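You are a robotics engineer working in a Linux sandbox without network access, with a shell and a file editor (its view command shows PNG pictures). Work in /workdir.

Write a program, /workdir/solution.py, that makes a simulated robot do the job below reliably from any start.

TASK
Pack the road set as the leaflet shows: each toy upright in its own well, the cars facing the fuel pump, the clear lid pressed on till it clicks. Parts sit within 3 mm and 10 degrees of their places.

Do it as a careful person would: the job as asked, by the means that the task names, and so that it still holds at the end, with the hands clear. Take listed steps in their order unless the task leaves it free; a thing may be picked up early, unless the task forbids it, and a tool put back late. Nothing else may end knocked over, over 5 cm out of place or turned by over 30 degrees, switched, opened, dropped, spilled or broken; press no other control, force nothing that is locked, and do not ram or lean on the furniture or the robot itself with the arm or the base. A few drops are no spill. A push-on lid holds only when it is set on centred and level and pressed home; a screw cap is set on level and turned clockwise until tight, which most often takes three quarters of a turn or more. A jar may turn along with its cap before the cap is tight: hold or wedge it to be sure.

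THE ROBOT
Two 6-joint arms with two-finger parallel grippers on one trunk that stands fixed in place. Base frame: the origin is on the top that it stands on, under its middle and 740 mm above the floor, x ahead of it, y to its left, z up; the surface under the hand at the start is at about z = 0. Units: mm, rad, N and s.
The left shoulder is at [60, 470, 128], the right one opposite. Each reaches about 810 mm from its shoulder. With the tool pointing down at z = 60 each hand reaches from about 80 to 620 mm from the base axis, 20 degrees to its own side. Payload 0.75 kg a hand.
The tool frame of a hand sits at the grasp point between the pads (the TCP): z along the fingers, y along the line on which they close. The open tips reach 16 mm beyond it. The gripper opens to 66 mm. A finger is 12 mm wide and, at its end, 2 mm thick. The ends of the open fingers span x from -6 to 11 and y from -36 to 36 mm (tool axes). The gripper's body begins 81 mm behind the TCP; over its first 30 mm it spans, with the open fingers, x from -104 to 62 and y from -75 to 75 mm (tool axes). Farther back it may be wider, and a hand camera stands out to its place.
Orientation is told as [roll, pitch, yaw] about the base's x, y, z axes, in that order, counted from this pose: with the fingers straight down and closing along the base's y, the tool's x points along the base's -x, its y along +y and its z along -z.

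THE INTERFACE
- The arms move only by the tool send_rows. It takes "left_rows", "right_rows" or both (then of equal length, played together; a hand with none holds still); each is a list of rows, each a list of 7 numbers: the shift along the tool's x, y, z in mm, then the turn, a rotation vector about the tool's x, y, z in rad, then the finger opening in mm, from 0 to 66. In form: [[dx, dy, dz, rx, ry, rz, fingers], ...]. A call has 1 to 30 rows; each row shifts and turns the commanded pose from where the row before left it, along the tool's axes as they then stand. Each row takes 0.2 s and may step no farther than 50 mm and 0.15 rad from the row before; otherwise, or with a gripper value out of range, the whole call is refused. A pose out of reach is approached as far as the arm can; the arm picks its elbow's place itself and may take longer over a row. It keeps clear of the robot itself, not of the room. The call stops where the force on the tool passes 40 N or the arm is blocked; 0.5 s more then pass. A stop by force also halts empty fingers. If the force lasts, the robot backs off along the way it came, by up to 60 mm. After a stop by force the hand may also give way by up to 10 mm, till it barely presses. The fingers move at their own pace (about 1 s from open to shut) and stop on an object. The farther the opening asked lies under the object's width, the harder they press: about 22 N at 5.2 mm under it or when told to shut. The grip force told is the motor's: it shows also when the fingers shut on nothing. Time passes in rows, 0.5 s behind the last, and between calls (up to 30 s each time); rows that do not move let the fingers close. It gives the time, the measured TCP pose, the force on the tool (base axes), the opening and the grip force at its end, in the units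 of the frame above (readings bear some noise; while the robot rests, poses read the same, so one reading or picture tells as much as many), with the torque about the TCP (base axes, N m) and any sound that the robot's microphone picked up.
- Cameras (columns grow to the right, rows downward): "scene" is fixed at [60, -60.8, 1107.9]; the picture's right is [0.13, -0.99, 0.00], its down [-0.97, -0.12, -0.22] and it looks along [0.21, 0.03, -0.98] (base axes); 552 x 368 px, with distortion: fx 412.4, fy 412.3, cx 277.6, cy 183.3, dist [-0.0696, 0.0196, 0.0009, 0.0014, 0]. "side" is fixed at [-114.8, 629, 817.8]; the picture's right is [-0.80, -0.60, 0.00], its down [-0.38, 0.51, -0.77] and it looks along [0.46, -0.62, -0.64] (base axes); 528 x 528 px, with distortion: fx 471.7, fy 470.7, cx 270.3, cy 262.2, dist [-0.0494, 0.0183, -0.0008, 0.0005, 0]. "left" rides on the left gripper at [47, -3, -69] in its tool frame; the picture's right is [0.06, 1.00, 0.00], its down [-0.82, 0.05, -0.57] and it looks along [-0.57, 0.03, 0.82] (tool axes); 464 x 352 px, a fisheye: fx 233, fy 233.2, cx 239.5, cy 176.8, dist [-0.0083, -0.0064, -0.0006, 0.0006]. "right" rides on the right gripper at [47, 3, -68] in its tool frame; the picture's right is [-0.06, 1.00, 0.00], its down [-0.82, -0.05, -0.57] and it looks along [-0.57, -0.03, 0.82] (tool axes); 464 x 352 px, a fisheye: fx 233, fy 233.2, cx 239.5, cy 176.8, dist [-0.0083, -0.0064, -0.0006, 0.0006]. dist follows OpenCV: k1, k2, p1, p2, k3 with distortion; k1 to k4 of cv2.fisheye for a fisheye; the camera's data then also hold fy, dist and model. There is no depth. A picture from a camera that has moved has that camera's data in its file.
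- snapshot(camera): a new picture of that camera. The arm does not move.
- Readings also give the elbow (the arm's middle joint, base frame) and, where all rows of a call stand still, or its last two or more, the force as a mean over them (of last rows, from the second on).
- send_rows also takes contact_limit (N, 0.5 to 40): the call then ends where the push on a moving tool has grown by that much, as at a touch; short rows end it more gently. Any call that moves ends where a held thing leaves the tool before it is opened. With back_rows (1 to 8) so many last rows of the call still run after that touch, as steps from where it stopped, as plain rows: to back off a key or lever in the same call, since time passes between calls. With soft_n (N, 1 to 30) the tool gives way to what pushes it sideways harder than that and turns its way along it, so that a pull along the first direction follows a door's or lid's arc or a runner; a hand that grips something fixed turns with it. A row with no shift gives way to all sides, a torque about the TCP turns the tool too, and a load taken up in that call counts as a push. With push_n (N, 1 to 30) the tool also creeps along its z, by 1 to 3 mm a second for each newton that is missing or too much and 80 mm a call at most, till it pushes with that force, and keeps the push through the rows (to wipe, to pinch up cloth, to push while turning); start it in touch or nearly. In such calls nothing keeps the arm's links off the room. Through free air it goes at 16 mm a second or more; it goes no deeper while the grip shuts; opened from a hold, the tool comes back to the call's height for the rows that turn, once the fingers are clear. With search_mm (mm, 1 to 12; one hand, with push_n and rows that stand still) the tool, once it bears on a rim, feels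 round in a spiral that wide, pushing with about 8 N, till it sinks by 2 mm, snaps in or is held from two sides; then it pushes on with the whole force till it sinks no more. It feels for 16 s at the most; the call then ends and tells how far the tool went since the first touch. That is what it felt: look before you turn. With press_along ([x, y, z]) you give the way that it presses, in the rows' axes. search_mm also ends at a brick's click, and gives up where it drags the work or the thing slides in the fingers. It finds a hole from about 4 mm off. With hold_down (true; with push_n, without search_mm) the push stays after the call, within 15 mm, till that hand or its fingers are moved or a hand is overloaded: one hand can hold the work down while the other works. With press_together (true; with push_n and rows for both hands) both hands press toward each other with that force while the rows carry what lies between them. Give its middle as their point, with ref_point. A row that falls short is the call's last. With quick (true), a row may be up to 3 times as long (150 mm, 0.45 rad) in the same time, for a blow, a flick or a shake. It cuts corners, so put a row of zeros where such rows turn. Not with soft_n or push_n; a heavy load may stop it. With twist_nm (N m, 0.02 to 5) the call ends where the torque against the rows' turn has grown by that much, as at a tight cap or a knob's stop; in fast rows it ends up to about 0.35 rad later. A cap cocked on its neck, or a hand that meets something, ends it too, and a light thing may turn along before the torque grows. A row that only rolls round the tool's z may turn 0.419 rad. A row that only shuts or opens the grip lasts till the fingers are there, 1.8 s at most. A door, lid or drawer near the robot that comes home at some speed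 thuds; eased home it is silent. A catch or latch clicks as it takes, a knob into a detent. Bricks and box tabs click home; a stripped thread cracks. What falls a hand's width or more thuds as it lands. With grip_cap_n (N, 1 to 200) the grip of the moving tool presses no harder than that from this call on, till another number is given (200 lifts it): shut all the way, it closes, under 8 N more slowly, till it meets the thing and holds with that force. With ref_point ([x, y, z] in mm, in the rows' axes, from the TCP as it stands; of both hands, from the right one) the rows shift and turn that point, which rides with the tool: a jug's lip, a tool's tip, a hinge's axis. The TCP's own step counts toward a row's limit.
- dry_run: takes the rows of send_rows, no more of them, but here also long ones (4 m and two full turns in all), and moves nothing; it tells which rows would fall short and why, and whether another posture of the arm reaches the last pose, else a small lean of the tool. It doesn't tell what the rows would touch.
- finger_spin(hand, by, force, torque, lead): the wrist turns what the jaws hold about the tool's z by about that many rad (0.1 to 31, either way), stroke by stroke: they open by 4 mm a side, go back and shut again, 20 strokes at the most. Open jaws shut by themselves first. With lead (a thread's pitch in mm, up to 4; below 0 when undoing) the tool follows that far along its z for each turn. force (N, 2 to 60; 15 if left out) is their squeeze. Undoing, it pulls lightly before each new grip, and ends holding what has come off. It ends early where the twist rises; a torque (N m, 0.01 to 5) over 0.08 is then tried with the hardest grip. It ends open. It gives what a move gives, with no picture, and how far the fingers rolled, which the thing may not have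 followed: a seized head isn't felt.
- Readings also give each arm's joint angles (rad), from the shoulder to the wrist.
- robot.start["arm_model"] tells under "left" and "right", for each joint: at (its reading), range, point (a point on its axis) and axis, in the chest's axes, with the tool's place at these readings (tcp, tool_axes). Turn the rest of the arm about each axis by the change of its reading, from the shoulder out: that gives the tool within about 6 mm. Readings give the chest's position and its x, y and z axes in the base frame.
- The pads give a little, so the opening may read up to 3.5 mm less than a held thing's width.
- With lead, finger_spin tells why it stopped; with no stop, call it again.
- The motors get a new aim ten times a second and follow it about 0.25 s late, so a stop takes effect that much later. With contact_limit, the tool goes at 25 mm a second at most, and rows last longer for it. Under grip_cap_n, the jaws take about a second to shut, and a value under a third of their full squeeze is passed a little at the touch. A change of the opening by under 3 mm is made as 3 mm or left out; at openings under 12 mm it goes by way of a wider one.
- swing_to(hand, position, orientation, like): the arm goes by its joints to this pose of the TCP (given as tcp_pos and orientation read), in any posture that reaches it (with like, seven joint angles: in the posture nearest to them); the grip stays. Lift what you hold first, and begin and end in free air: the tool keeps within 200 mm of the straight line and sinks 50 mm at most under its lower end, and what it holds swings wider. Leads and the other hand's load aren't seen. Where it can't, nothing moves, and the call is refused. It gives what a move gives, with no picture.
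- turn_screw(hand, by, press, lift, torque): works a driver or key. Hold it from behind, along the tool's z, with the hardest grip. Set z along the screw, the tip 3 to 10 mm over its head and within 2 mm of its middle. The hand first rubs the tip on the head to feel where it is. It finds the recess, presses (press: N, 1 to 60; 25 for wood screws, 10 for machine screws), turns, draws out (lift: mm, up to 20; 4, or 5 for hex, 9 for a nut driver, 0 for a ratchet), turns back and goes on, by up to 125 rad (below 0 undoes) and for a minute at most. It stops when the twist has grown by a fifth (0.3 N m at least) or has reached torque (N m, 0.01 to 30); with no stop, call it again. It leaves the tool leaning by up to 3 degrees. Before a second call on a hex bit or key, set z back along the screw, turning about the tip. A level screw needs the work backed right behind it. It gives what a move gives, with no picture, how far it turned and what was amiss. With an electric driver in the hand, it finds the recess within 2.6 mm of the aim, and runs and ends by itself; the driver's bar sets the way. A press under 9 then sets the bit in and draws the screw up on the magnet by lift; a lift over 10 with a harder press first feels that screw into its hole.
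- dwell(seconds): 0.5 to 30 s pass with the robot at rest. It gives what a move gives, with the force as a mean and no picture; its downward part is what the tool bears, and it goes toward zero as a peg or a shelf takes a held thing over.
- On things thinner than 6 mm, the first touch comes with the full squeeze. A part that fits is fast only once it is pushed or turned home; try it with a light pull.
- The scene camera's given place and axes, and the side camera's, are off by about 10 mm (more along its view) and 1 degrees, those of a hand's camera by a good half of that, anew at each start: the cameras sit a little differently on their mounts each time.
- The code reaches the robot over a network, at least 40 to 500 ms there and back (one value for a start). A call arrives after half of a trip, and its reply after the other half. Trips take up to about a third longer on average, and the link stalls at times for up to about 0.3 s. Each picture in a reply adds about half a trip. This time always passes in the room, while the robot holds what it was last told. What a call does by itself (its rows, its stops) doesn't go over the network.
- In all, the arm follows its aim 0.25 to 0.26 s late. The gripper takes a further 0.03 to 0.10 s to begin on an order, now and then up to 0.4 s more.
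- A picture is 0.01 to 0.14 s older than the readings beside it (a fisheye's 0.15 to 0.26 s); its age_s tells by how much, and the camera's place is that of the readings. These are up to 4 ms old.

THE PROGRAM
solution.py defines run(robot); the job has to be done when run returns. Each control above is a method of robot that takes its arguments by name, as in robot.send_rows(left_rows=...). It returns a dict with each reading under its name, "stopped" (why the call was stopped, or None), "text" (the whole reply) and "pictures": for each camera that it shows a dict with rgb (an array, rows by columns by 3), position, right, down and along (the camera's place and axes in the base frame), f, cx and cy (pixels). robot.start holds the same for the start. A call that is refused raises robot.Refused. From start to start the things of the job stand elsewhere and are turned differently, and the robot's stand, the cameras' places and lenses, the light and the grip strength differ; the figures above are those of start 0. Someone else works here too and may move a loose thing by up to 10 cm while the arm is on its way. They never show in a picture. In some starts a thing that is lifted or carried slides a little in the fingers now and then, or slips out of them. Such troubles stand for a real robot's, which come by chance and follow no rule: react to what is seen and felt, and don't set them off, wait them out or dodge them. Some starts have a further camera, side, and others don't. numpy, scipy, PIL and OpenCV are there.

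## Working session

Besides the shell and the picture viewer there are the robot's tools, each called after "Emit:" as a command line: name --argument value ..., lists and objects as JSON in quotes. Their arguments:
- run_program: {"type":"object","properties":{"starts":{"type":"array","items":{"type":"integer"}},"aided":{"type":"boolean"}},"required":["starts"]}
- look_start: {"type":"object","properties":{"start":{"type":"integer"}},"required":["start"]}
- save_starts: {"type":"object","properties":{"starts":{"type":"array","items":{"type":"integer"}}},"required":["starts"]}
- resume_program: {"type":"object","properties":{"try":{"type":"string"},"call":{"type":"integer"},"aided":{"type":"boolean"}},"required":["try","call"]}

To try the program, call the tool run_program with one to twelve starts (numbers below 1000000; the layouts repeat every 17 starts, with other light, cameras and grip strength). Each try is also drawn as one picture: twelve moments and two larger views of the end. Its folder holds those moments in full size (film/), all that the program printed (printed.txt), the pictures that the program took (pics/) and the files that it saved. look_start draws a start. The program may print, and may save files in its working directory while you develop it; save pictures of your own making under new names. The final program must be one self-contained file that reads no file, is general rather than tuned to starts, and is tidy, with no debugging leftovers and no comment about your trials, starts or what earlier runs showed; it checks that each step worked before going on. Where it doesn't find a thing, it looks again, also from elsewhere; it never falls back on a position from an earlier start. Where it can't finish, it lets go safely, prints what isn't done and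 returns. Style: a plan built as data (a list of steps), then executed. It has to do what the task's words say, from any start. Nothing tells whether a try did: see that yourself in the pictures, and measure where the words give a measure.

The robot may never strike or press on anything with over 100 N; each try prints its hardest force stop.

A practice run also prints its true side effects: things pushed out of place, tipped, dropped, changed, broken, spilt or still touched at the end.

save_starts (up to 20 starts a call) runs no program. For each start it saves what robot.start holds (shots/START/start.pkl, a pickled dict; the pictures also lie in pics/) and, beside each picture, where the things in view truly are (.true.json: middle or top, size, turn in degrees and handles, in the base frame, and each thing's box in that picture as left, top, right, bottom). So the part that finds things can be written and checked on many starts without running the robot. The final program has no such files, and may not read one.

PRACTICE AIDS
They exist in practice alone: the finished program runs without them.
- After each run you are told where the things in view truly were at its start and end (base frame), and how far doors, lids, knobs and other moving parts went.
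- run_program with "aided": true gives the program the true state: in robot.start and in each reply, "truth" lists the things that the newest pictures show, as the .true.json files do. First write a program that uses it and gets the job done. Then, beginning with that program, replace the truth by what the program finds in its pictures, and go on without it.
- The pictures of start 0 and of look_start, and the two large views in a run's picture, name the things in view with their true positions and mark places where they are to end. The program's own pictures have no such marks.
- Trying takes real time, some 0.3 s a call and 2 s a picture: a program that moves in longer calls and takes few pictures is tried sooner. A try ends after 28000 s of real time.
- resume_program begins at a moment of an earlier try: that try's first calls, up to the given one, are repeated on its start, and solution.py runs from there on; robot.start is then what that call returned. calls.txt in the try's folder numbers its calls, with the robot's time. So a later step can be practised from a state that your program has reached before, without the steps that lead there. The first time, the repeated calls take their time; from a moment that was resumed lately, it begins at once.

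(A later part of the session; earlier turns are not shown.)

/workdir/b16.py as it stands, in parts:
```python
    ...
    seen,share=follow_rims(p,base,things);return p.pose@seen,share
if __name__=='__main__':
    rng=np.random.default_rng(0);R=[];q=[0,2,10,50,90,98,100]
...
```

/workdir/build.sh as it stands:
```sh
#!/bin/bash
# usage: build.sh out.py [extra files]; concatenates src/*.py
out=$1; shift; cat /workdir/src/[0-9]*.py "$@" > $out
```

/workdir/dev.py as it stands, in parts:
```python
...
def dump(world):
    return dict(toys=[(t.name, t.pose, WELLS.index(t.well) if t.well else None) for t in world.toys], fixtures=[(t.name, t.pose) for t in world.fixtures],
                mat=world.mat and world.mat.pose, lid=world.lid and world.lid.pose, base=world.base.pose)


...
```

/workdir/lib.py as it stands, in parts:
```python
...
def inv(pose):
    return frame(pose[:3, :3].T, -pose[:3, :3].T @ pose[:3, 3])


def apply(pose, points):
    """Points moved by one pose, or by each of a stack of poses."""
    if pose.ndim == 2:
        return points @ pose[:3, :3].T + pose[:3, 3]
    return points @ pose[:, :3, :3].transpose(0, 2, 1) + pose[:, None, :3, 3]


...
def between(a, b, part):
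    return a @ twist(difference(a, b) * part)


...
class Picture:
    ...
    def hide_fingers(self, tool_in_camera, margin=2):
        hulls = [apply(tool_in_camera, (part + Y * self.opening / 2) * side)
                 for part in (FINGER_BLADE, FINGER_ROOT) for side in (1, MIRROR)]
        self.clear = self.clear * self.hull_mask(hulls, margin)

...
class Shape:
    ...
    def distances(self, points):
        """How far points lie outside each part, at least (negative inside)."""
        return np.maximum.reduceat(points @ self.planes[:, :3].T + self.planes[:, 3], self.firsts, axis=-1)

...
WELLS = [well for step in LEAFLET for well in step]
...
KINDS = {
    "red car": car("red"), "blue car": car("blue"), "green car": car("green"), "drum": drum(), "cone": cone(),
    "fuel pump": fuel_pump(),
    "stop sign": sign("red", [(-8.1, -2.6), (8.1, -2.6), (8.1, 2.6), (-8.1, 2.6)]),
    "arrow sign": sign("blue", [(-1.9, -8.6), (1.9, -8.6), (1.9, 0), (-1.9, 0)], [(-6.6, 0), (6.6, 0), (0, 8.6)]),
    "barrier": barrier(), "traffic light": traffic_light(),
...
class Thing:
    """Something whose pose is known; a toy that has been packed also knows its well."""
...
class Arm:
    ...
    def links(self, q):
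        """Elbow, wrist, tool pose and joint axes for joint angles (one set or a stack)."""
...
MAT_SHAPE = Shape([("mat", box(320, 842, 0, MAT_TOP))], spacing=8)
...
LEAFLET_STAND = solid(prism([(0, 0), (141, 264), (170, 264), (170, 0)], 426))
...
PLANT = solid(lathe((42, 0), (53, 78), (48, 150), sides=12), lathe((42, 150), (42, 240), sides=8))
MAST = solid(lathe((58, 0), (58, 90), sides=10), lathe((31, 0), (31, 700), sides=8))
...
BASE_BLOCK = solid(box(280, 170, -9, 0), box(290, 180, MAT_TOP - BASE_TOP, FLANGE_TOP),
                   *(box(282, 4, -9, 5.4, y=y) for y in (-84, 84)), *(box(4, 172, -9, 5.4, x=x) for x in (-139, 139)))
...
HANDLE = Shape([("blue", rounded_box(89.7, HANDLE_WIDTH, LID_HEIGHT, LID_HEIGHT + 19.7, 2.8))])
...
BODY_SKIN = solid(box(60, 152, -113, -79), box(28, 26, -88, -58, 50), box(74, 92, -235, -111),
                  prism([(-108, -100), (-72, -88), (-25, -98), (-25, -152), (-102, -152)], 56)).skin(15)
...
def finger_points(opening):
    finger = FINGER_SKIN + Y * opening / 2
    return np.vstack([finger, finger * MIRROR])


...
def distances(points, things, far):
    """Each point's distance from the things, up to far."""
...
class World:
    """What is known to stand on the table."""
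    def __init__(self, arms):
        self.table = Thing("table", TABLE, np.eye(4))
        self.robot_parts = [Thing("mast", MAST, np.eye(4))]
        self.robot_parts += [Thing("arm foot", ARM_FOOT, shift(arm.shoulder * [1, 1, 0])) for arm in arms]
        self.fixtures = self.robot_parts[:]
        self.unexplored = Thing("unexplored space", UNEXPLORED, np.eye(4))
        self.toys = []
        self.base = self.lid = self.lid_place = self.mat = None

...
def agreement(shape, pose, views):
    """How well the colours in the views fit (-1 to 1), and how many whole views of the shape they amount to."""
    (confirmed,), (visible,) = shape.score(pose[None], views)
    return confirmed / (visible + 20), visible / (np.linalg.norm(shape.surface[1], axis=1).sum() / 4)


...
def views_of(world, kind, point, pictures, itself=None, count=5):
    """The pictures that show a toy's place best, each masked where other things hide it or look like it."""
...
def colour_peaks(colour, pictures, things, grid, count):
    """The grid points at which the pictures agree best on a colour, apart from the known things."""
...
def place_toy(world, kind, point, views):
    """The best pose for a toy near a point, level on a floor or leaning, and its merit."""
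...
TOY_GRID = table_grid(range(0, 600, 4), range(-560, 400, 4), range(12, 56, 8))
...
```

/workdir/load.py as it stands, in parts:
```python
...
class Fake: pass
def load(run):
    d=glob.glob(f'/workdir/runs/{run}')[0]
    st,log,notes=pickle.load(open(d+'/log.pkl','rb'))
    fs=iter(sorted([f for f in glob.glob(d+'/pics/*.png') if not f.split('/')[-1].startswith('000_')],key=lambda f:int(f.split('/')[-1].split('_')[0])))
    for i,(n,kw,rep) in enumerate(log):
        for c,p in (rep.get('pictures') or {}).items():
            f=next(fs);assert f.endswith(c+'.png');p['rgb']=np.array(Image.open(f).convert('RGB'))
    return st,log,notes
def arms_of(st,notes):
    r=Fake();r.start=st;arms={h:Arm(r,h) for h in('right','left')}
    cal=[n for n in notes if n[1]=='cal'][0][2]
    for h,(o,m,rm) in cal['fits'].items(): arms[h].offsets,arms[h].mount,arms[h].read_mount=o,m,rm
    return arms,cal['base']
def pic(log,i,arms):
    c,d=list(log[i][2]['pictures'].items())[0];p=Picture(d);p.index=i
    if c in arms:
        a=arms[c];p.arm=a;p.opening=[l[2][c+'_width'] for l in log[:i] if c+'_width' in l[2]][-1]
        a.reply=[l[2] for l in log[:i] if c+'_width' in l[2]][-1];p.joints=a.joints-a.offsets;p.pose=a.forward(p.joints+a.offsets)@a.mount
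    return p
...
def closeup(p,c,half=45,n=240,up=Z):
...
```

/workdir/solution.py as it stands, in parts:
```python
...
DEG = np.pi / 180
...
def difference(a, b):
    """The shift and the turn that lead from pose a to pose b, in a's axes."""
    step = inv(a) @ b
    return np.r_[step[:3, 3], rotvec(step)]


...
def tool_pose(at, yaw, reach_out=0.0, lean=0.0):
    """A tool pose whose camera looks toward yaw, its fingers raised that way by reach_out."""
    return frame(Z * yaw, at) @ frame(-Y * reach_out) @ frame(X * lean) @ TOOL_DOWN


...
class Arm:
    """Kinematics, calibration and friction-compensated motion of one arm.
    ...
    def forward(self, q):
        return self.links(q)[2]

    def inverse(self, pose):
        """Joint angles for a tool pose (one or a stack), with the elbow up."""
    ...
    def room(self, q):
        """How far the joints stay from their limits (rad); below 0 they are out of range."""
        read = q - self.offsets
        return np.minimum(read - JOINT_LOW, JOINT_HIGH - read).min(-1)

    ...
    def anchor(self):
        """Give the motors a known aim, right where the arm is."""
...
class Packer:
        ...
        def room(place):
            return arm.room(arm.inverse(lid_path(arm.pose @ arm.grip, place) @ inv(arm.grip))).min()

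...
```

View /workdir/v/h.png

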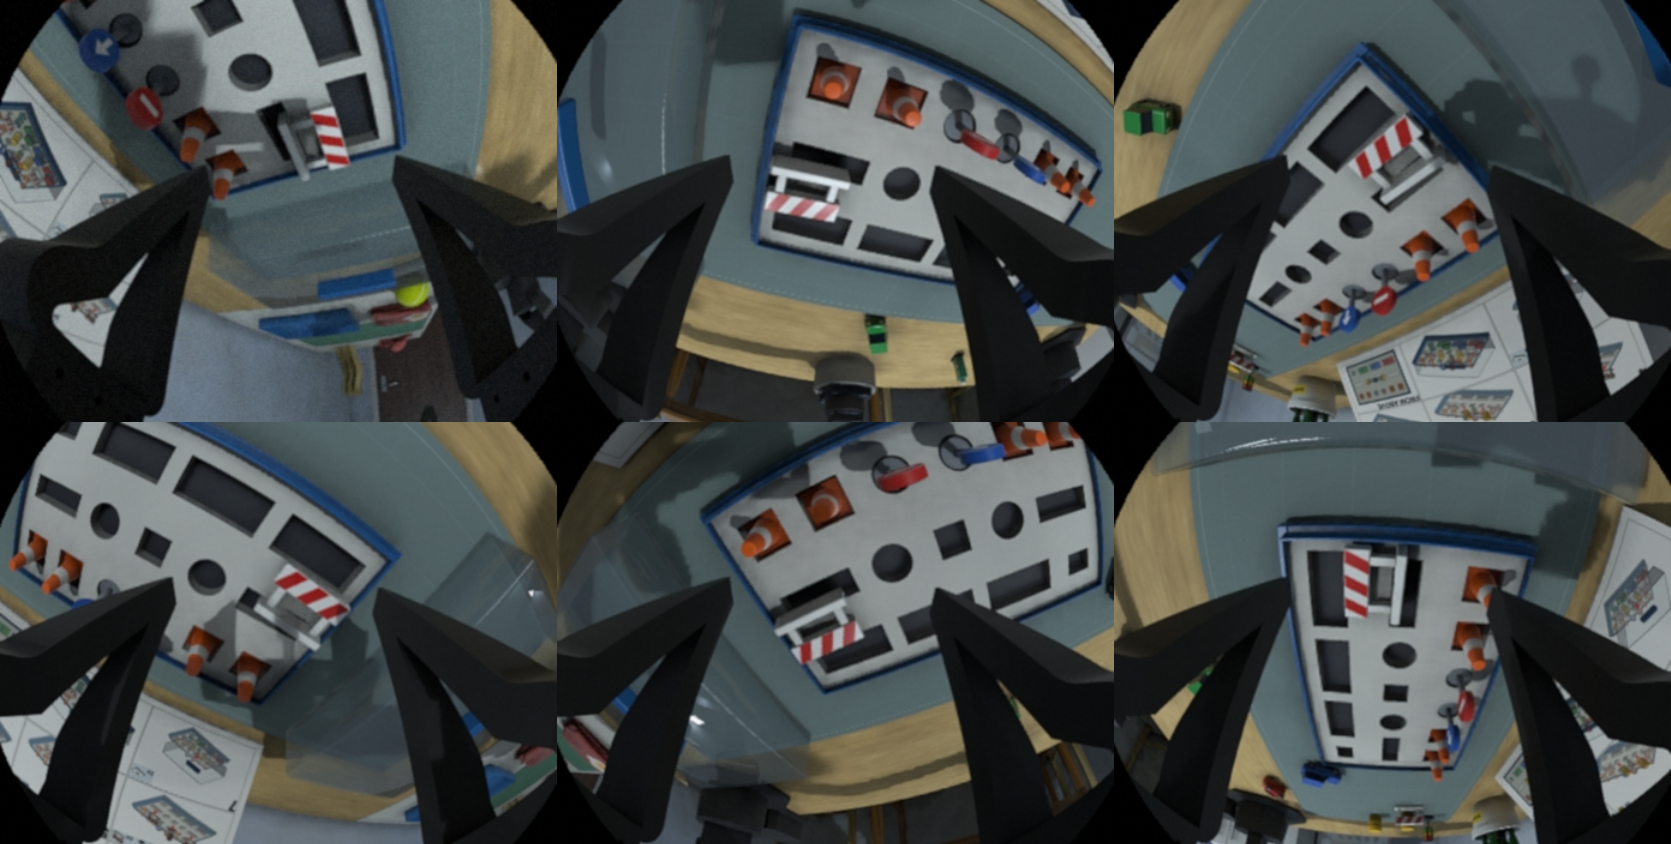

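```bash
cd /workdir && cat > e20.py <<'E'


def experiment(robot):
    arm = Arm(robot, "right"); arm.anchor()
    rng = np.random.default_rng(1); out = []
    here = arm.forward(arm.aim)
    while len(out) < 260:
        a = rng.uniform(-125, 10) * DEG; z = rng.choice([20, 35, 60, 100, 160, 220])
        way = np.array([np.cos(a), np.sin(a), 0])
        yaw, ro = rng.uniform(-np.pi, np.pi), rng.uniform(-35, 60) * DEG
        radii = np.arange(270, 59, -8)
        poses = np.array([tool_pose(way * r + Z * z, yaw, ro) for r in radii])
        q = arm.inverse(poses)
        if arm.room(q).min() < 0.05 or abs(np.diff(q, axis=0)).max() > 0.3: continue
        path = [here] + [arm.forward(arm.aim + (q[0] - arm.aim) * p) for p in (1 / 3, 2 / 3)] + list(poses)
        rows = [difference(u, v).tolist() + [30.0] for u, v in zip(path, path[1:])]
        try:
            rep = robot.dry_run(right_rows=rows)
        except robot.Refused as e:
            rep = dict(text="REFUSED " + str(e))
        out.append((poses, rep))
        if len(out) < 3: print({k: str(v)[:500] for k, v in rep.items()})
    pickle.dump(out, open("dry.pkl", "wb"))
E
./build.sh solution.py dev.py e20.py
```

```text
(no output)
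```

Emit:
run_program --starts '[11]' --aided true

```text
start 11: the program ran to its end; ended at 20 s after 261 calls; force stops 0; side effects: none; picture: runs/016_start11/film.png
truly, at the start (base frame, mm): road set base middle [354.0, 20.0, 20.0], turned -90.0 degrees; traffic cone middle [489.0, -148.0, 31.0], turned -118.0 degrees; traffic cone middle [445.0, -390.0, 31.0], turned -86.0 degrees; traffic cone middle [436.0, -272.0, 31.0], turned 83.0 degrees; traffic cone middle [428.0, -474.0, 9.0], turned 0.0 degrees; stop sign middle [400.0, -185.0, 37.0], turned 158.0 degrees; arrow sign middle [357.0, -335.0, 37.0], turned 175.0 degrees; road barrier middle [312.0, -174.0, 28.0], turned 54.0 degrees; toy drum middle [376.0, -425.0, 28.0], turned 89.0 degrees; road barrier middle [313.0, -279.0, 28.0], turned 40.0 degrees; toy drum middle [296.0, -344.0, 28.0], turned -125.0 degrees; traffic light middle [429.0, -347.0, 39.0], turned 138.0 degrees; little red car middle [186.0, -367.0, 24.0], turned 17.0 degrees; little blue car middle [268.0, -412.0, 24.0], turned 102.0 degrees; little green car middle [218.0, -19.0, 24.0], turned -31.0 degrees; fuel pump middle [27.0, -119.0, 28.0], turned -138.0 degrees
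truly, at the end (base frame, mm): road set base middle [354.0, 20.0, 20.0], turned -90.0 degrees; traffic cone middle [489.0, -148.0, 31.0], turned -118.0 degrees; traffic cone middle [445.0, -390.0, 31.0], turned -86.0 degrees; traffic cone middle [436.0, -272.0, 31.0], turned 83.0 degrees; traffic cone middle [428.0, -474.0, 9.0], turned 0.0 degrees; stop sign middle [400.0, -185.0, 37.0], turned 158.0 degrees; arrow sign middle [357.0, -335.0, 37.0], turned 175.0 degrees; road barrier middle [312.0, -174.0, 28.0], turned 54.0 degrees; toy drum middle [376.0, -425.0, 28.0], turned 89.0 degrees; road barrier middle [313.0, -279.0, 28.0], turned 40.0 degrees; toy drum middle [296.0, -344.0, 28.0], turned -125.0 degrees; traffic light middle [429.0, -347.0, 39.0], turned 138.0 degrees; little red car middle [186.0, -367.0, 24.0], turned 17.0 degrees; little blue car middle [268.0, -412.0, 24.0], turned 102.0 degrees; little green car middle [218.0, -19.0, 24.0], turned -31.0 degrees; fuel pump middle [27.0, -119.0, 28.0], turned -138.0 degrees
{'stopped': 'None', 'text': "right hand would fall short: row 29 (row 29: the arm would meet the robot's body; short by 10.0 mm and 0.0 rad; no clear posture reaches the last pose from here)", 'right hand would fall short': "row 29 (row 29: the arm would meet the robot's body; short by 10.0 mm and 0.0 rad; no clear posture reaches the last pose from here)", 'truth': "[{'name': 'road set base', 'centre': [354.0, 20.0, 20.0], 'size': [290.0, 180.0, 22.0], 'yaw': -90.0, 'tilt': 0, 'foot_top_z': [9.0, 31.0]}, {'name': 'traffic cone', 'centre': [489.0, -148.0, 31.0], 'size': [26.0, 26.0, 44.0], 'yaw': -118.0, 'tilt': 0, 'foot_top_z': [9.0, 53.0]}, {'name': 'traffic cone', 'centre': [445.0, -390.0, 31.0], 'size': [26.0, 26.0, 44.0], 'yaw':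 -86.0, 'tilt': 0, 'foot_top_z': [9.0, 53.0]}, {'name': 'traffic cone', 'centre': [436.0, -272.0, 31.0], 'size': [26.0, 26.0, 4", 'pictures': '{}'}
{'stopped': 'None', 'text': "right hand would fall short: row 25, 26, 27, 28, 29 (row 25: the arm would meet the robot's body; short by 5.0 mm and 0.0 rad; no clear posture reaches the last pose from here; it does with the tool turned by [0.454, 0.244, 0.0] rad about the base axes)", 'right hand would fall short': "row 25, 26, 27, 28, 29 (row 25: the arm would meet the robot's body; short by 5.0 mm and 0.0 rad; no clear posture reaches the last pose from here; it does with the tool turned by [0.454, 0.244, 0.0] rad about the base axes)", 'truth': "[{'name': 'road set base', 'centre': [354.0, 20.0, 20.0], 'size': [290.0, 180.0, 22.0], 'yaw': -90.0, 'tilt': 0, 'foot_top_z': [9.0, 31.0]}, {'name': 'traffic cone', 'centre': [489.0, -148.0, 31.0], 'size': [26.0, 26.0, 44.0], 'yaw': -118.0, 'tilt': 0, 'foot_top_z': [9.0, 53.0]}, {'name': 'traffic cone', 'centre': [445.0, -390.0, 31.0], 'size': [26.0, 26.0, 44.0], 'yaw': -86.0, 'tilt': 0, 'foot_top_z': [9.0, 53.0]}, {'name': 'traffic cone', 'centre': [436.0, -272.0, 31.0], 'size': [26.0, 26.0, 4", 'pictures': '{}'}
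```

```bash
cd /workdir && export OMP_NUM_THREADS=1 && cat > k1.py <<'E'
from load import *
import re,collections
st=pickle.load(open('runs/016_start11/log.pkl','rb'))[0];r=Fake();r.start=st;arm=Arm(r,'right')
D=pickle.load(open('runs/016_start11/dry.pkl','rb'))
rows=[];why=collections.Counter()
for poses,rep in D:
    m=re.search(r'\(row (\d+): ([^;]*);',rep['text'])
    if not m: why[rep['text'][:50]]+=1;k=len(poses)
    else: why[m.group(2)]+=1;k=int(m.group(1))-3
    rows.append((poses,k))
print(why)
pickle.dump(rows,open('keep.pkl','wb'))
out=[]
for poses,k in rows:
    if 0<k<len(poses):
        p=between(poses[k-1],poses[k],0.5);q=arm.inverse(p);e,w,t,_=arm.links(q)
        F=apply(p,finger_points(30));B=apply(p,BODY_SKIN)
        def d(P): return distances(P,[Thing('m',MAST,np.eye(4))],150).min()
        fore=w+(e-w)*np.linspace(0,1,7)[:,None]
        out.append((np.hypot(*p[:2,3]),p[2,3],np.degrees(np.arctan2(p[1,3],p[0,3])),d(F),d(B),d(fore)-42,np.hypot(*F[:,:2].T).min(),np.hypot(*B[:,:2].T).min(),np.hypot(*w[:2]),w[2]))
out=np.array(out);m=out[:,3:6].min(1)
print(len(out),np.percentile(m,[0,5,25,50,75,95,100]))
for z in sorted(set(out[:,1].round())):
    s=out[:,1].round()==z;print(z,s.sum(),np.percentile(m[s],[0,25,50,75,100]))
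print(out[np.argsort(-m)[:25]].round(0))
E
python k1.py
```

```text
Counter({"the arm would meet the robot's body": 180, 'every row is in reach': 80})
177 [-57.27 -41.16 -21.52 -14.58  -4.97   6.85  17.56]
20.0 38 [-41.07 -16.96  -9.29  -2.68  13.26]
35.0 38 [-32.07 -16.52  -7.72  -2.55  11.77]
60.0 37 [-48.23 -21.67 -12.21  -2.     8.52]
100.0 31 [-57.27 -23.43 -18.56  -9.09   8.74]
160.0 22 [-44.67 -23.55 -20.41 -16.31   9.65]
220.0 11 [-47.37 -39.5  -21.85 -17.5   17.56]
[[  82.  220. -115.   30.   18.  108.   63.   46.  187.  376.]
 [  90.   20.  -28.   13.   24.   84.   69.   77.  215.  135.]
 [  90.   35.  -83.   12.   24.  108.   68.   80.  217.  143.]
 [ 114.  160.  -94.   41.   10.   41.   71.   40.  120.  360.]
 [ 154.  100. -122.   40.    9.   34.   85.   39.  106.  267.]
 [  90.   60.  -45.    9.   17.   95.   63.   46.  166.  235.]
 [ 114.  160. -119.   38.    8.   58.   67.   38.  134.  353.]
 [  82.   60. -114.    8.   24.  102.   64.   55.  203.  210.]
 [ 146.  100. -112.   54.    7.   66.  105.   37.  137.  299.]
 [  90.   60. -120.    7.   12.   75.   60.   41.  151.  244.]
 [  82.   35.  -53.    7.   54.  108.   62.   90.  236.  148.]
 [  90.   60.  -87.    6.   22.   98.   63.   66.  202.  171.]
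 [  82.   35.  -75.    5.   36.  108.   63.   66.  214.  172.]
 [  90.   35.  -43.    4.   14.   77.   58.   44.  148.  220.]
 [  90.   35.  -14.    3.   18.   76.   58.   48.  156.  214.]
 [  98.   20.  -86.    2.    4.   67.   59.   41.  151.  199.]
 [  98.   20.  -20.    2.   13.   66.   59.   43.  145.  206.]
 [ 106.   20.   -1.    2.   10.   48.   59.   41.  142.  208.]
 [  90.   60.  -41.    1.   14.   73.   47.   42.  151.  236.]
 [  82.   35.  -75.    4.    1.   78.   58.   30.  154.  216.]
 [  90.   60. -111.    2.    1.   66.   49.   30.  138.  240.]
 [  74.  100.  -70.    1.   10.   75.   37.   40.  174.  207.]
 [ 122.   60. -122.    7.    1.   37.   61.   29.  111.  234.]
 [ 106.   20. -115.    3.   -0.   32.   60.   29.  108.  216.]
 [  90.   60.  -93.    2.   -0.   36.   40.   29.  109.  257.]]
```

```bash
cd /workdir && export OMP_NUM_THREADS=1 && python ds.py '015_start1[135]'; python su.py '015_start11' -v | tail -12; python - <<'E'
from load import *
st,log,notes=pickle.load(open('runs/015_start11/log.pkl','rb'))
for n,kw,rep in log:
    if n=='swing_to': print(kw, rep['text'][:300], list(rep)); break
t=[(i,n,rep.get('time')) for i,(n,kw,rep) in enumerate(log[:8])];print(t)
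E
```

```text
runs/015_start11
  right median over thirds [array([-0.8, -0.3, -3.8]), array([ 0.7, -0.3, -4.3]), array([ 0.8,  0.7, -0.3]), array([ 2.9, -3. , -2.2])]
    340 off [ 9.7  7.3 -0.7] at [ 185.  -229.8  188.4] room -0.16 j5 mast 204 z297 wrist 283 far 451 
    342 off [-5.  -3.   0.6] at [ 264.8 -293.1  151.3] room -0.05 j5 mast 214 z261 wrist 291 far 416 
    343 off [3.  0.7 1.7] at [ 315.1 -381.4  121.4] room -0.03 j5 mast 322 z241 wrist 407 far 362 
    344 off [2.9 0.9 1.9] at [ 315.1 -381.6  121.2] room -0.03 j5 mast 412 z234 wrist 490 far 305 
    409 off [12.1  7.9  1.8] at [ 186.1 -228.9  185.2] room -0.16 j5 mast 204 z297 wrist 283 far 451 
    411 off [-5.9 -1.9  1.5] at [ 264.6 -291.7  150.4] room -0.05 j5 mast 214 z261 wrist 291 far 416 
    412 off [3.1 0.7 0.1] at [ 314.9 -381.5  123. ] room -0.03 j5 mast 322 z241 wrist 407 far 362 
    413 off [3.  1.3 0.1] at [ 315.1 -382.1  123. ] room -0.03 j5 mast 412 z234 wrist 490 far 305 
    428 off [18.1  7.8  3.5] at [  43.1 -121.4   86.2] room 0.61 j5 mast 53 z210 wrist 128 far 387 
    430 off [20.1  3.6  2.7] at [  41.6 -117.    78.6] room 0.64 j5 mast 49 z202 wrist 127 far 384 
    431 off [21.2  1.2  0.5] at [  41.2 -115.    41. ] room 0.66 j5 mast 49 z162 wrist 127 far 380 
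    432 off [21.2  1.3  0.9] at [  41.2 -115.1   40.6] room 0.66 j5 mast 49 z162 wrist 127 far 368 
    433 off [18.   6.1 12.5] at [  41.2 -115.5   88. ] room 0.66 j5 mast 46 z150 wrist 128 far 390 
    434 off [17.5  5.2 12.2] at [  40.1 -115.4  109.9] room 0.66 j5 mast 48 z197 wrist 129 far 399 
    435 off [ 3.4 -8.4 -8.3] at [ 325.6 -121.4  119.5] room 0.73 j5 mast 42 z203 wrist 125 far 481 
    481 off [-18.6   3.5   9. ] at [125.1 -72.4 132.1] room 0.82 j4 mast 51 z226 wrist 139 far 449 
  left median over thirds [array([-0.5,  0.2, -0.2]), array([ 0.2, -0.6, -0.9]), array([ 0.5, -2.4, -1.4]), array([-3.2, -4.4, -2.2])]
runs/015_start13
  right median over thirds [array([-1.5, -0.1, -2. ]), array([-0.2, -0.2, -5.3]), array([-1.1,  0.9, -5.1]), array([-0.2, -0.4, -2.2])]
    171 off [-0.8  0.8 -5. ] at [110.4  83.2 125.7] room 0.36 j2 mast 54 z245 wrist 126 far 567 
    172 off [ -5.   -0.6 -10.4] at [111.4  82.7  68.7] room 0.41 j2 mast 53 z182 wrist 126 far 562 
    174 off [-5.6  2.  -9.6] at [113.3  82.   47.5] room 0.46 j1 mast 54 z178 wrist 127 far 546 
    175 off [-5.2  1.9 -8.7] at [113.3  81.7  46.5] room 0.46 j1 mast 56 z162 wrist 130 far 542 
    176 off [ 2.7  1.8 10.6] at [113.7  81.3  98. ] room 0.46 j2 mast 55 z232 wrist 128 far 557 
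    333 off [ 2.5 -2.7 -5.5] at [119.4  50.9  92.5] room 0.40 j4 mast 55 z184 wrist 142 far 539 
    335 off [ 0.7 -4.9  3.4] at [119.4  49.3  85.7] room 0.60 j1 mast 55 z189 wrist 140 far 534 
    336 off [ -1.6  -5.6 -12. ] at [119.5  47.4  25.4] room 0.51 j1 mast 56 z138 wrist 143 far 528 
    337 off [ -1.7  -5.5 -11.5] at [119.3  47.4  24.9] room 0.51 j1 mast 56 z110 wrist 143 far 516 
    338 off [ 3.2 -0.2  7.6] at [119.5  47.3  93.7] room 0.55 j1 mast 57 z196 wrist 141 far 536 
    339 off [ 3.1 -0.8  8.5] at [119.6  47.8 104.7] room 0.59 j2 mast 56 z208 wrist 141 far 540 
  left median over thirds [array([ 0.1, -0.8, -1.3]), array([-1.1,  1. , -3.4]), array([-0.5,  0.5, -4.9]), array([-0. , -0.3, -1.9])]
    72 off [ 2.7 -3.6 -5.7] at [464.9 -56.9 106.8] room 0.05 j2 mast 312 z206 wrist 380 far 594 
    147 off [ 1.8  2.2 -1.9] at [108.6  76.6  96.2] room 0.42 j4 mast 56 z185 wrist 136 far 434 
    149 off [-2.1  1.3  3.1] at [107.   80.3  88.1] room 0.95 j4 mast 57 z181 wrist 137 far 427 
    150 off [-2.6  0.8 -5.5] at [107.   81.2  50.9] room 0.83 j4 mast 57 z162 wrist 135 far 420 
    151 off [-2.7  1.1 -4.5] at [107.3  81.2  49.9] room 0.83 j4 mast 57 z134 wrist 135 far 411 
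    152 off [3.1 3.3 7.6] at [106.4  81.9  95.6] room 0.88 j4 mast 55 z163 wrist 136 far 430 
    153 off [2.4 2.7 7.8] at [105.9  81.3 126.8] room 0.86 j4 mast 56 z204 wrist 137 far 443 
    178 off [ 4.4  0.1 -1.6] at [106.6  77.9  95.9] room 0.42 j4 mast 53 z184 wrist 134 far 434 
    180 off [0.1 1.7 2.5] at [106.6  79.7  88.7] room 0.94 j4 mast 57 z181 wrist 136 far 427 
    181 off [-1.7  1.4 -5.5] at [106.5  79.6  50.9] room 0.83 j4 mast 57 z134 wrist 135 far 420 
    182 off [-1.6  1.2 -4.8] at [106.3  79.7  50.2] room 0.83 j4 mast 57 z134 wrist 135 far 411 
    183 off [3.5 1.2 7.8] at [106.3  79.2  95.4] room 0.88 j4 mast 55 z163 wrist 136 far 430 
    184 off [3.  0.4 7.7] at [105.2  79.1 127.3] room 0.86 j4 mast 57 z204 wrist 136 far 444 
    200 off [ 1.7  3.1 -6.3] at [ 304.  -107.6  114.8] room 0.07 j2 mast 246 z232 wrist 324 far 592 
    313 off [ 2.3 -2.9 -2.5] at [131.3  -2.3  92.8] room 0.41 j4 mast 47 z206 wrist 136 far 510 
    315 off [-1.1  0.1 -6.2] at [134.7   0.3  84.1] room 0.69 j1 mast 46 z198 wrist 140 far 506 
    316 off [-1.7  1.8 -7.5] at [135.2  -0.4  31.5] room 0.62 j1 mast 47 z185 wrist 142 far 501 
    317 off [-1.6  1.7 -6.9] at [135.2  -0.2  31. ] room 0.62 j1 mast 47 z140 wrist 142 far 489 
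    318 off [ 0.4 -2.5  8.9] at [134.9  -1.1  94.3] room 0.66 j1 mast 47 z220 wrist 142 far 509 
    320 off [ -1.4   2.4 -12.3] at [136.5  -2.6  98.1] room 0.69 j1 mast 47 z202 wrist 143 far 507 
    321 off [ -1.4   2.4 -12.4] at [136.5  -2.6  98.2] room 0.69 j1 mast 47 z202 wrist 143 far 507 
    322 off [-2.2 -0.9 -2.3] at [136.6  -3.8 154.4] room 0.67 j4 mast 47 z269 wrist 144 far 526 
    324 off [-2.2 -0.4 -4.9] at [123.8 -45.8 136.2] room 0.42 j2 mast 51 z226 wrist 134 far 561 
    325 off [-1.9 -2.  -4.9] at [122.4 -50.7 133.1] room 0.20 j5 mast 52 z225 wrist 134 far 565 
    327 off [-3.1 -0.8  4.5] at [174.8  -4.3 134.4] room 0.33 j5 mast 58 z233 wrist 137 far 562 
    330 off [ 1.3  1.6 -3. ] at [100.8  33.1 133.9] room 0.40 j4 mast 47 z197 wrist 152 far 533 
runs/015_start15
  right median over thirds [array([-1.5, -0.1, -2.1]), array([ 0.8, -0.1, -4.5]), array([ 0.3,  0.2, -3.4]), array([ 0.3,  0.3, -2.9])]
    233 off [0.8 2.5 2.6] at [ 392.1 -327.7  188. ] room 0.01 j2 mast 307 z324 wrist 382 far 596 
    241 off [ 1.9 -4.  -6.3] at [373.9  81.5 107.3] room 0.06 j2 mast 285 z201 wrist 339 far 593 
    337 off [ 0.   3.  -4.5] at [328.3 -60.7 125.4] room 0.58 j2 mast 55 z275 wrist 114 far 518 
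  left median over thirds [array([-0.6, -1.5, -0.5]), array([ 1. ,  0.8, -4.4]), array([-1.1, -2.4, -3.5]), array([-1.1, -1.6, -5.9])]
    3 off [-0.6 -2.2  4.3] at [274.4  22.  233.9] room -0.11 j2 mast 209 z339 wrist 274 far 601 
    268 off [ 4.1  1.9 -2.6] at [119.2  36.2  93. ] room 0.42 j4 mast 44 z182 wrist 125 far 473 
    270 off [-1.6  2.6 -7.7] at [120.2  35.9  85.5] room 0.81 j1 mast 43 z173 wrist 125 far 468 
    271 off [-3.5  3.2 -8. ] at [120.9  35.2  32.6] room 0.74 j1 mast 43 z160 wrist 125 far 464 
    272 off [-3.6  3.6 -7.2] at [121.3  35.1  31.8] room 0.74 j1 mast 44 z115 wrist 125 far 451 
    273 off [3.1 2.3 6.3] at [120.3  36.1  94.7] room 0.78 j1 mast 43 z192 wrist 126 far 472 
    274 off [3.9 2.  6.2] at [119.9  37.1 111.2] room 0.84 j4 mast 43 z209 wrist 126 far 478 
  308 green c r ro-0 [-0.2 -0.7 0.5|1 2 0] IN
     387 !! the fuel pump is nowhere to be seen
  426 fuel pu r ro-0 [0.8 21.9 11.5|2 1 -3] [-2.8 17.1 11.4|2 1 -3] [-2.0 18.4 11.4|2 1 -3]
     458 !! the fuel pump would not go into its well
  473 fuel pu r ro-0
     479 !! the fingers missed the fuel pump
  488 fuel pu r ro-0 [1.0 20.4 12.1|3 1 -2]
     505 !! the right arm was stopped: stopped in row 4 (right hand): the held thing left the tool; th
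  516 fuel pu r ro-34 STAGE
  531 fuel pu r ro-45 [0.9 0.2 3.0|-0 0 -0] IN
     561 stock min drum:0.54 traffic light:0.57 cone:0.61 missing []
  561 lid l ro10 h h h [5.3 -3.8 9.0|0 -0 -1] h h h [3.7 -2.8 9.0|0 0 -0] h h h [0.2 -0.2 0.3|0 -0 -0] press:snap
{'hand': 'right', 'position': [284.4147191161361, -408.5882776074018, 335.52382838594104], 'orientation': [-0.0008910866244594303, 0.0009993658592373222, 3.4090352754962414e-05], 'like': [0.267, -0.347, 0.0, 1.576, -0.002, 1.93, 0.267]} time: 0.8
left_tcp_pos: [394.4, 470.2, 201.9]
left_orientation: [0.002, 0.021, -0.005]
left_contact_force: [-0.8, 0.3, -0.9]
left_wrist_torque: [-0.02, -0.02, 0.0]
left_width: 65.9
left_grasp_force: 0.0
left_joint angles: [0.0, -0.065, 0.0, 1.735, -0.002, 1.494, -0.005]
left_elbow: [99.9, 470.0, 431 ['stopped', 'text', 'time', 'left_tcp_pos', 'left_orientation', 'left_contact_force', 'left_wrist_torque', 'left_width', 'left_grasp_force', 'left_joint angles', 'left_elbow', 'right_tcp_pos', 'right_orientation', 'right_contact_force', 'right_wrist_torque', 'right_width', 'right_grasp_force', 'right_joint angles', 'right_elbow', 'chest position', 'chest axes', 'truth', 'pictures']
[(0, 'swing_to', 0.8), (1, 'send_rows', 2.0), (2, 'swing_to', 2.8), (3, 'send_rows', 3.9), (4, 'send_rows', 5.3), (5, 'send_rows', 6.9), (6, 'snapshot', None), (7, 'send_rows', 10.8)]
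```

```bash
cd /workdir && export OMP_NUM_THREADS=1 && python - <<'E'
from load import *
for run in sorted(glob.glob('runs/01[345]*')):
    st,log,notes=pickle.load(open(run+'/log.pkl','rb'))
    ev=[]
    for i,(n,kw,rep) in enumerate(log):
        if rep.get('stopped'):
            h='left' if 'left_rows' in kw else 'right'
            name=[d['name'] for j,t,d in notes if t=='plan' and j<=i][-1:]
            ev.append((i,name,np.round(rep[h+'_tcp_pos']).tolist(),rep['stopped'][30:75]))
    print(run,len(log),round(log[-1][2].get('time',0)),ev)
E
cat src/20_pictures.py | sed -n 1,140p
```

```text
runs/013_start12 612 1542 [(514, ['lid'], [330.0, 307.0, 134.0], 'the held thing left the tool; the commanded p')]
runs/013_start2 473 995 []
runs/013_start3 672 1700 [(517, ['cone'], [403.0, -82.0, 96.0], ' the held thing left the tool; the commanded ')]
runs/013_start8 624 1404 []
runs/014_start1 404 918 []
runs/014_start12 430 1023 [(145, ['cone'], [82.0, -125.0, 97.0], ' the held thing left the tool; the commanded '), (161, ['cone'], [114.0, -154.0, 99.0], ' the held thing left the tool; the commanded ')]
runs/014_start3 385 933 []
runs/014_start8 394 831 []
runs/015_start10 374 728 [(224, ['drum'], [348.0, -396.0, 98.0], ' the held thing left the tool; the commanded ')]
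runs/015_start11 601 1237 [(504, ['fuel pump'], [300.0, -103.0, 127.0], ' the held thing left the tool; the commanded ')]
runs/015_start13 463 971 [(319, ['green car'], [136.0, -3.0, 98.0], 'the held thing left the tool; the commanded p')]
runs/015_start14 364 754 []
runs/015_start15 450 1030 []
runs/015_start16 509 1318 [(179, ['barrier'], [341.0, 114.0, 80.0], ' the held thing left the tool; the commanded ')]
runs/015_start4 421 1027 []
runs/015_start6 431 867 [(401, ['lid'], [344.0, 308.0, 135.0], 'the held thing left the tool; the commanded p')]
runs/015_start7 411 881 []
runs/015_start9 390 936 []
# ---------------------------------------------------------------- pictures

# Corners of a finger in the tool frame, y counted from half the opening.
TIP_NEAR, TIP_FAR, TIP_BACK = np.array([[8.52, 0.03, 16.05], [-1.35, -0.06, 16.0], [8.52, 1.71, 16.05]])
ROOT_FAR, ROOT_BACK = np.array([[-26.44, 7.0, -53.1], [18.92, 24.89, -36.1]])
FINGER_EDGES = [(TIP_NEAR, TIP_FAR, 6, 0.15, 0.85), (TIP_FAR, ROOT_FAR, 24, 0.03, 0.9),
                (ROOT_BACK, TIP_BACK, 24, 0.2, 0.97)]
FINGER_BLADE = np.array([TIP_NEAR, TIP_FAR, TIP_BACK, ROOT_FAR, ROOT_BACK,
                         [19, 5.3, -36], [-30, 8, -64], [-27, 27, -53]])
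FINGER_ROOT = np.array([[x, y, z] for x, z in [(18, -34), (26, -38), (30, -46), (26, -60), (-24, -60)]
                        for y in (7.5, 30)])
MIRROR = np.array([1, -1, 1])


def sample(image, pixels):
    """Image values at an array of sub-pixel places."""
    flat = pixels.reshape(-1, 2).astype(np.float32)
    padded = np.vstack([flat, np.zeros((-len(flat) % 1024, 2), np.float32)]).reshape(-1, 1024, 2)
    if not len(padded):
        return np.zeros(pixels.shape[:-1] + image.shape[2:], image.dtype)
    values = cv2.remap(image, padded, None, cv2.INTER_LINEAR, borderMode=cv2.BORDER_REPLICATE)
    return values.reshape(-1, *image.shape[2:])[:len(flat)].reshape(pixels.shape[:-1] + image.shape[2:])


class Picture:
    """One camera picture with its lens model, and the camera's pose as read and as corrected."""

    def __init__(self, data):
        self.rgb = np.asarray(data["rgb"], np.float32)
        self.grey = self.rgb.mean(2)
        self.size = np.array(self.grey.shape[::-1])
        self.focal = np.array([data["f"], data.get("fy", data["f"])], np.float32)
        self.centre = np.array([data["cx"], data["cy"]], np.float32)
        self.dist = np.r_[data.get("dist", []), np.zeros(5)].tolist()
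        self.fisheye = data.get("model") == "fisheye"
        u, _, v = np.linalg.svd(np.array([data["right"], data["down"], data["along"]]).T)
        self.pose = self.read = frame(u @ v, data["position"])
        self.arm = self.joints = self.opening = self.white = None
        self.clear = np.ones(self.grey.shape, np.float32)
        self.clear[:3] = self.clear[-3:] = self.clear[:, :3] = self.clear[:, -3:] = 0
        if self.fisheye:
            rows, cols = np.indices(self.grey.shape)
            self.clear[np.hypot(cols - self.centre[0], rows - self.centre[1]) > 1.03 * self.focal[0]] = 0

    @cached_property
    def whiteness(self):
        return self.rgb.min(2)

    @cached_property
    def warmth(self):
        return 100 * self.rgb[..., 0] / (self.rgb[..., 2] + 10)

    @cached_property
    def evidence(self):
        return colour_evidence(self.rgb, self.white)

    def evidence_at(self, pixels, colours):
        cols, rows = (np.clip(pixels[..., i] + 0.5, 0, self.size[i] - 1).astype(int) for i in (0, 1))
        return self.evidence[rows, cols, colours]

    def project(self, points):
        """Pixels of points given in the camera's frame."""
        d = self.dist
        if self.fisheye:
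            radius = np.hypot(points[..., 0], points[..., 1]) + 1e-9
            angle = np.minimum(np.arctan2(radius, points[..., 2]), 1.6)
            a2 = angle * angle
            scale = angle * (1 + a2 * (d[0] + a2 * (d[1] + a2 * (d[2] + a2 * d[3])))) / radius
            return points[..., :2] * scale[..., None] * self.focal + self.centre
        depth = np.maximum(points[..., 2], 1.0)
        x, y = points[..., 0] / depth, points[..., 1] / depth
        r2 = np.minimum(x * x + y * y, 2.0)
        scale = 1 + r2 * (d[0] + r2 * (d[1] + r2 * d[4]))
        bent = [x * scale + 2 * d[2] * x * y + d[3] * (r2 + 2 * x * x),
                y * scale + 2 * d[3] * x * y + d[2] * (r2 + 2 * y * y)]
        return np.stack(bent, -1) * self.focal + self.centre

    def pixels(self, points):
        """Pixels of points given in the base frame."""
        return self.project(apply(inv(self.pose), points))

    def rays(self, pixels):
        """Unit rays through pixels, in the camera's frame."""
        guess = (pixels - self.centre) / self.focal
        for _ in range(4):
            radius = np.linalg.norm(guess, axis=-1, keepdims=True) + 1e-9
            if self.fisheye:
                rays = np.concatenate([guess * np.sin(radius) / radius, np.cos(radius)], -1)
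            else:
                rays = unit(np.concatenate([guess, np.ones_like(radius)], -1))
            guess = guess + (pixels - self.project(rays)) / self.focal
        return rays

    def on_level(self, pixels, height):
        """Where the rays through pixels meet a level plane, in the base frame."""
        rays = self.rays(pixels) @ self.pose[:3, :3].T
        return self.pose[:3, 3] + rays * ((height - self.pose[2, 3]) / np.minimum(rays[..., 2:], -1e-3))

    def flatten(self, image, plane, half_size, cell):
        """The image laid onto a plane (posed in the camera's frame), rows along its y."""
        xs, ys = (np.arange(-half, half + 1e-6, cell) for half in half_size)
        grid = np.stack([*np.meshgrid(xs, ys), np.zeros((len(ys), len(xs)))], -1)
        pixels = self.project(apply(plane, grid)).astype(np.float32)
        return cv2.remap(image, pixels, None, cv2.INTER_LINEAR)

    def hull_mask(self, hulls, margin):
        """1 where none of the convex point sets (camera frame) shows, with a margin in pixels."""
        mask = np.ones(self.grey.shape, np.float32)
        for points in hulls:
            if points[:, 2].max() > 5:
                outline = cv2.convexHull(np.round(self.project(points)).astype(np.int32))
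                cv2.fillConvexPoly(mask, outline, 0)
        return cv2.erode(mask, np.ones((2 * margin + 1,) * 2))

    def hide_fingers(self, tool_in_camera, margin=2):
        hulls = [apply(tool_in_camera, (part + Y * self.opening / 2) * side)
                 for part in (FINGER_BLADE, FINGER_ROOT) for side in (1, MIRROR)]
        self.clear = self.clear * self.hull_mask(hulls, margin)

    def across(self, points, tangents):
        """Pixels of edge points (camera frame) and the edges' unit normals in the picture."""
        pixels = self.project(points)
        along = unit(self.project(points + 0.2 * tangents) - pixels)
        return pixels, np.c_[-along[:, 1], along[:, 0]]


def profiles(image, pixels, normals, reach):
    """Image values on short lines across edges, and the offsets at which they were taken."""
    offsets = np.arange(-reach - 1.5, reach + 1.6, 0.5)
    lines = pixels[:, None] + normals[:, None] * offsets[:, None]
    beside = np.c_[normals[:, 1], -normals[:, 0]][:, None] * 0.8
    return sample(image, np.array([lines - beside, lines, lines + beside])).mean(0), offsets


def peaks(slope, merit, offsets):
    """Per line, the sub-pixel place and the merit of the best local top of the slope."""
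    before, here, after = slope[:, :-2], slope[:, 1:-1], slope[:, 2:]
    merit = merit[:, 1:-1] * ((here >= before) & (here >= after))
    line, best = np.arange(len(slope)), merit.argmax(1)
    a, b, c = before[line, best], here[line, best], after[line, best]
```

```bash
cd /workdir && export OMP_NUM_THREADS=1 && cat > m1.py <<'E'
from load import *
import sys
def world_at(st,notes,i,arms,tag=('stock','survey')):
    d=[n for n in notes if n[1] in tag and n[0]<=i][-1][2]['world']
    w=World(list(arms.values()));w.unexplored=None
    w.base=Thing('base',BASE_BLOCK,d['base']);w.mat=Thing('mat',MAT_SHAPE,d['mat'])
    w.fixtures=w.robot_parts+[Thing(n,{'leaflet':LEAFLET_STAND,'plant':PLANT}[n],p) for n,p in d['fixtures'] if n in('leaflet','plant')]
    w.toys=[Thing(n,KINDS[n],p,None if k is None else WELLS[k]) for n,p,k in d['toys']]
    if d['lid'] is not None: w.lid=Thing('lid',HANDLE,d['lid'])
    return w
def pics(log,notes,arms,a,b):
    cal=[n for n in notes if n[1]=='cal'][0][2];out=[]
    for k in range(a,b):
        if log[k][0]=='snapshot' and 'scene' not in log[k][2]['pictures']:
            p=pic(log,k,arms);p.white=cal['white'][['right','left'].index(p.arm.name)];p.hide_fingers(inv(p.arm.mount));out.append(p)
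    return out
if __name__=='__main__':
  rows=[]
  for run in('015_start6','015_start11'):
    st,log,notes=load(run);arms,base=arms_of(st,notes)
    a=[n[0] for n in notes if n[1]=='cal'][0];b=[n[0] for n in notes if n[1]=='survey'][0]
    w=world_at(st,notes,b,arms);P=pics(log,notes,arms,a,b)
    c=np.array([t['centre'] for t in st['truth'] if t['name']=='fuel pump'][0]);kind=KINDS['fuel pump']
    print(run,c,colour_peaks(kind.colour,P,[*w.fixtures,*w.toys,w.base],TOY_GRID,5))
    V=views_of(w,kind,c,P);print([(v.picture.index,int(np.linalg.norm(c-v.picture.pose[:3,3]))) for v in V])
    pose,m=place_toy(w,kind,c,V);print(apply(pose,kind.centre),m,agreement(kind,pose,V))
    row=[]
    for v in V:
        row.append(closeup(v.picture,c,50,200)[0])
    row+=[row[0]*0]*(5-len(row));rows.append(np.hstack(row))
  cv2.imwrite('v/h.png',np.vstack(rows))
E
python m1.py; cat src/22_colours.py
```

```text
015_start6 [  93. -227.   28.] [array([ 100., -224.,   44.]), array([ 100., -228.,   20.]), array([308., 168.,  20.]), array([284., 180.,  52.]), array([312., 296.,  52.])]
[(37, 254), (51, 257), (43, 276), (49, 388), (53, 434)]
[  94.   -225.96   27.73] 0.32888139832148816 (np.float64(-0.41767270340091756), np.float64(3.9176910142347645))
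015_start11 [  27. -119.   28.] [array([  32., -116.,   44.]), array([  28., -116.,   20.]), array([304., 176.,  28.]), array([   0., -104.,   12.]), array([320., 168.,  12.])]
[(37, 259), (51, 308), (49, 464), (53, 528), (56, 626)]
[   4.99 -109.29    7.83] 0.22264840760517796 (np.float64(-0.5063034946826565), np.float64(4.312306985455977))
# ---------------------------------------------------------------- colours

# Each colour in full light relative to the base's white, its deepest shade, and how much it strays.
COLOURS = {
    "red": ((0.85, 0.23, 0.23), 0.22, 0.060), "orange": ((0.92, 0.38, 0.13), 0.22, 0.060),
    "yellow": ((1.00, 0.80, 0.17), 0.15, 0.075), "green": ((0.17, 0.64, 0.28), 0.25, 0.085),
    "teal": ((0.17, 0.55, 0.51), 0.25, 0.085), "blue": ((0.18, 0.39, 0.82), 0.22, 0.075),
    "white": ((1.05, 1.06, 1.07), 0.24, 0.025), "grey": ((0.55, 0.59, 0.64), 0.22, 0.030),
    "black": ((0.20, 0.21, 0.24), 0.10, 0.080), "mat": ((0.58, 0.68, 0.70), 0.30, 0.025),
    "wood": ((0.97, 0.84, 0.60), 0.22, 0.040),
}
COLOUR_NAMES = list(COLOURS)
MAT, WOOD, GREEN = (COLOUR_NAMES.index(name) for name in ("mat", "wood", "green"))
WOOD_GLOW = np.array([1.0, 0.88, 0.7])


def colour_evidence(rgb, white):
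    """Per pixel and colour, from -1 to 1: how much better that colour explains it than any other."""
    shades = cv2.GaussianBlur(rgb / white.astype(np.float32), (0, 0), 0.7)
    squares, sums = (shades * shades).sum(2), shades.sum(2)

    def shaded(lit, deepest, brightest):
        lit = lit.astype(np.float32)
        along = shades @ lit
        shade = np.clip(along / (lit @ lit), deepest, brightest)
        return squares - 2 * shade * along + shade * shade * (lit @ lit)

    def glaring(lit):
        lit = 0.9 * lit.astype(np.float32)
        glare = np.clip((sums - lit.sum()) / 3, 0, 0.7)
        return squares - 2 * shades @ lit + lit @ lit + glare * (3 * glare - 2 * sums + 2 * lit.sum())

    likely = np.zeros((len(COLOURS),) + squares.shape, np.float32)
    for layer, (name, (lit, deepest, stray)) in zip(likely, COLOURS.items()):
        lit = np.array(lit)
        looks = [(1, shaded(lit, deepest, 1.15))]
        if name not in ("mat", "wood"):
            looks += [(0.04 if name == "black" else 0.25, glaring(lit)), (0.6, shaded(lit * WOOD_GLOW, deepest, 0.6))]
        spread = 4 * (0.012 + stray * np.sqrt(squares / 2)) ** 2
        for odds, miss in looks:
            np.maximum(layer, odds / (1 + np.maximum(miss, 0) / spread) ** 3, out=layer)
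    rival = np.maximum(likely[[MAT, WOOD]].max(0), 0.3 * likely.max(0)) + 0.01
    evidence = (likely - rival) / (likely + rival)
    evidence[MAT] = (likely[MAT] - likely[WOOD]) / (likely[MAT] + likely[WOOD] + 0.01)
    return np.ascontiguousarray(np.moveaxis(evidence, 0, 2))
```

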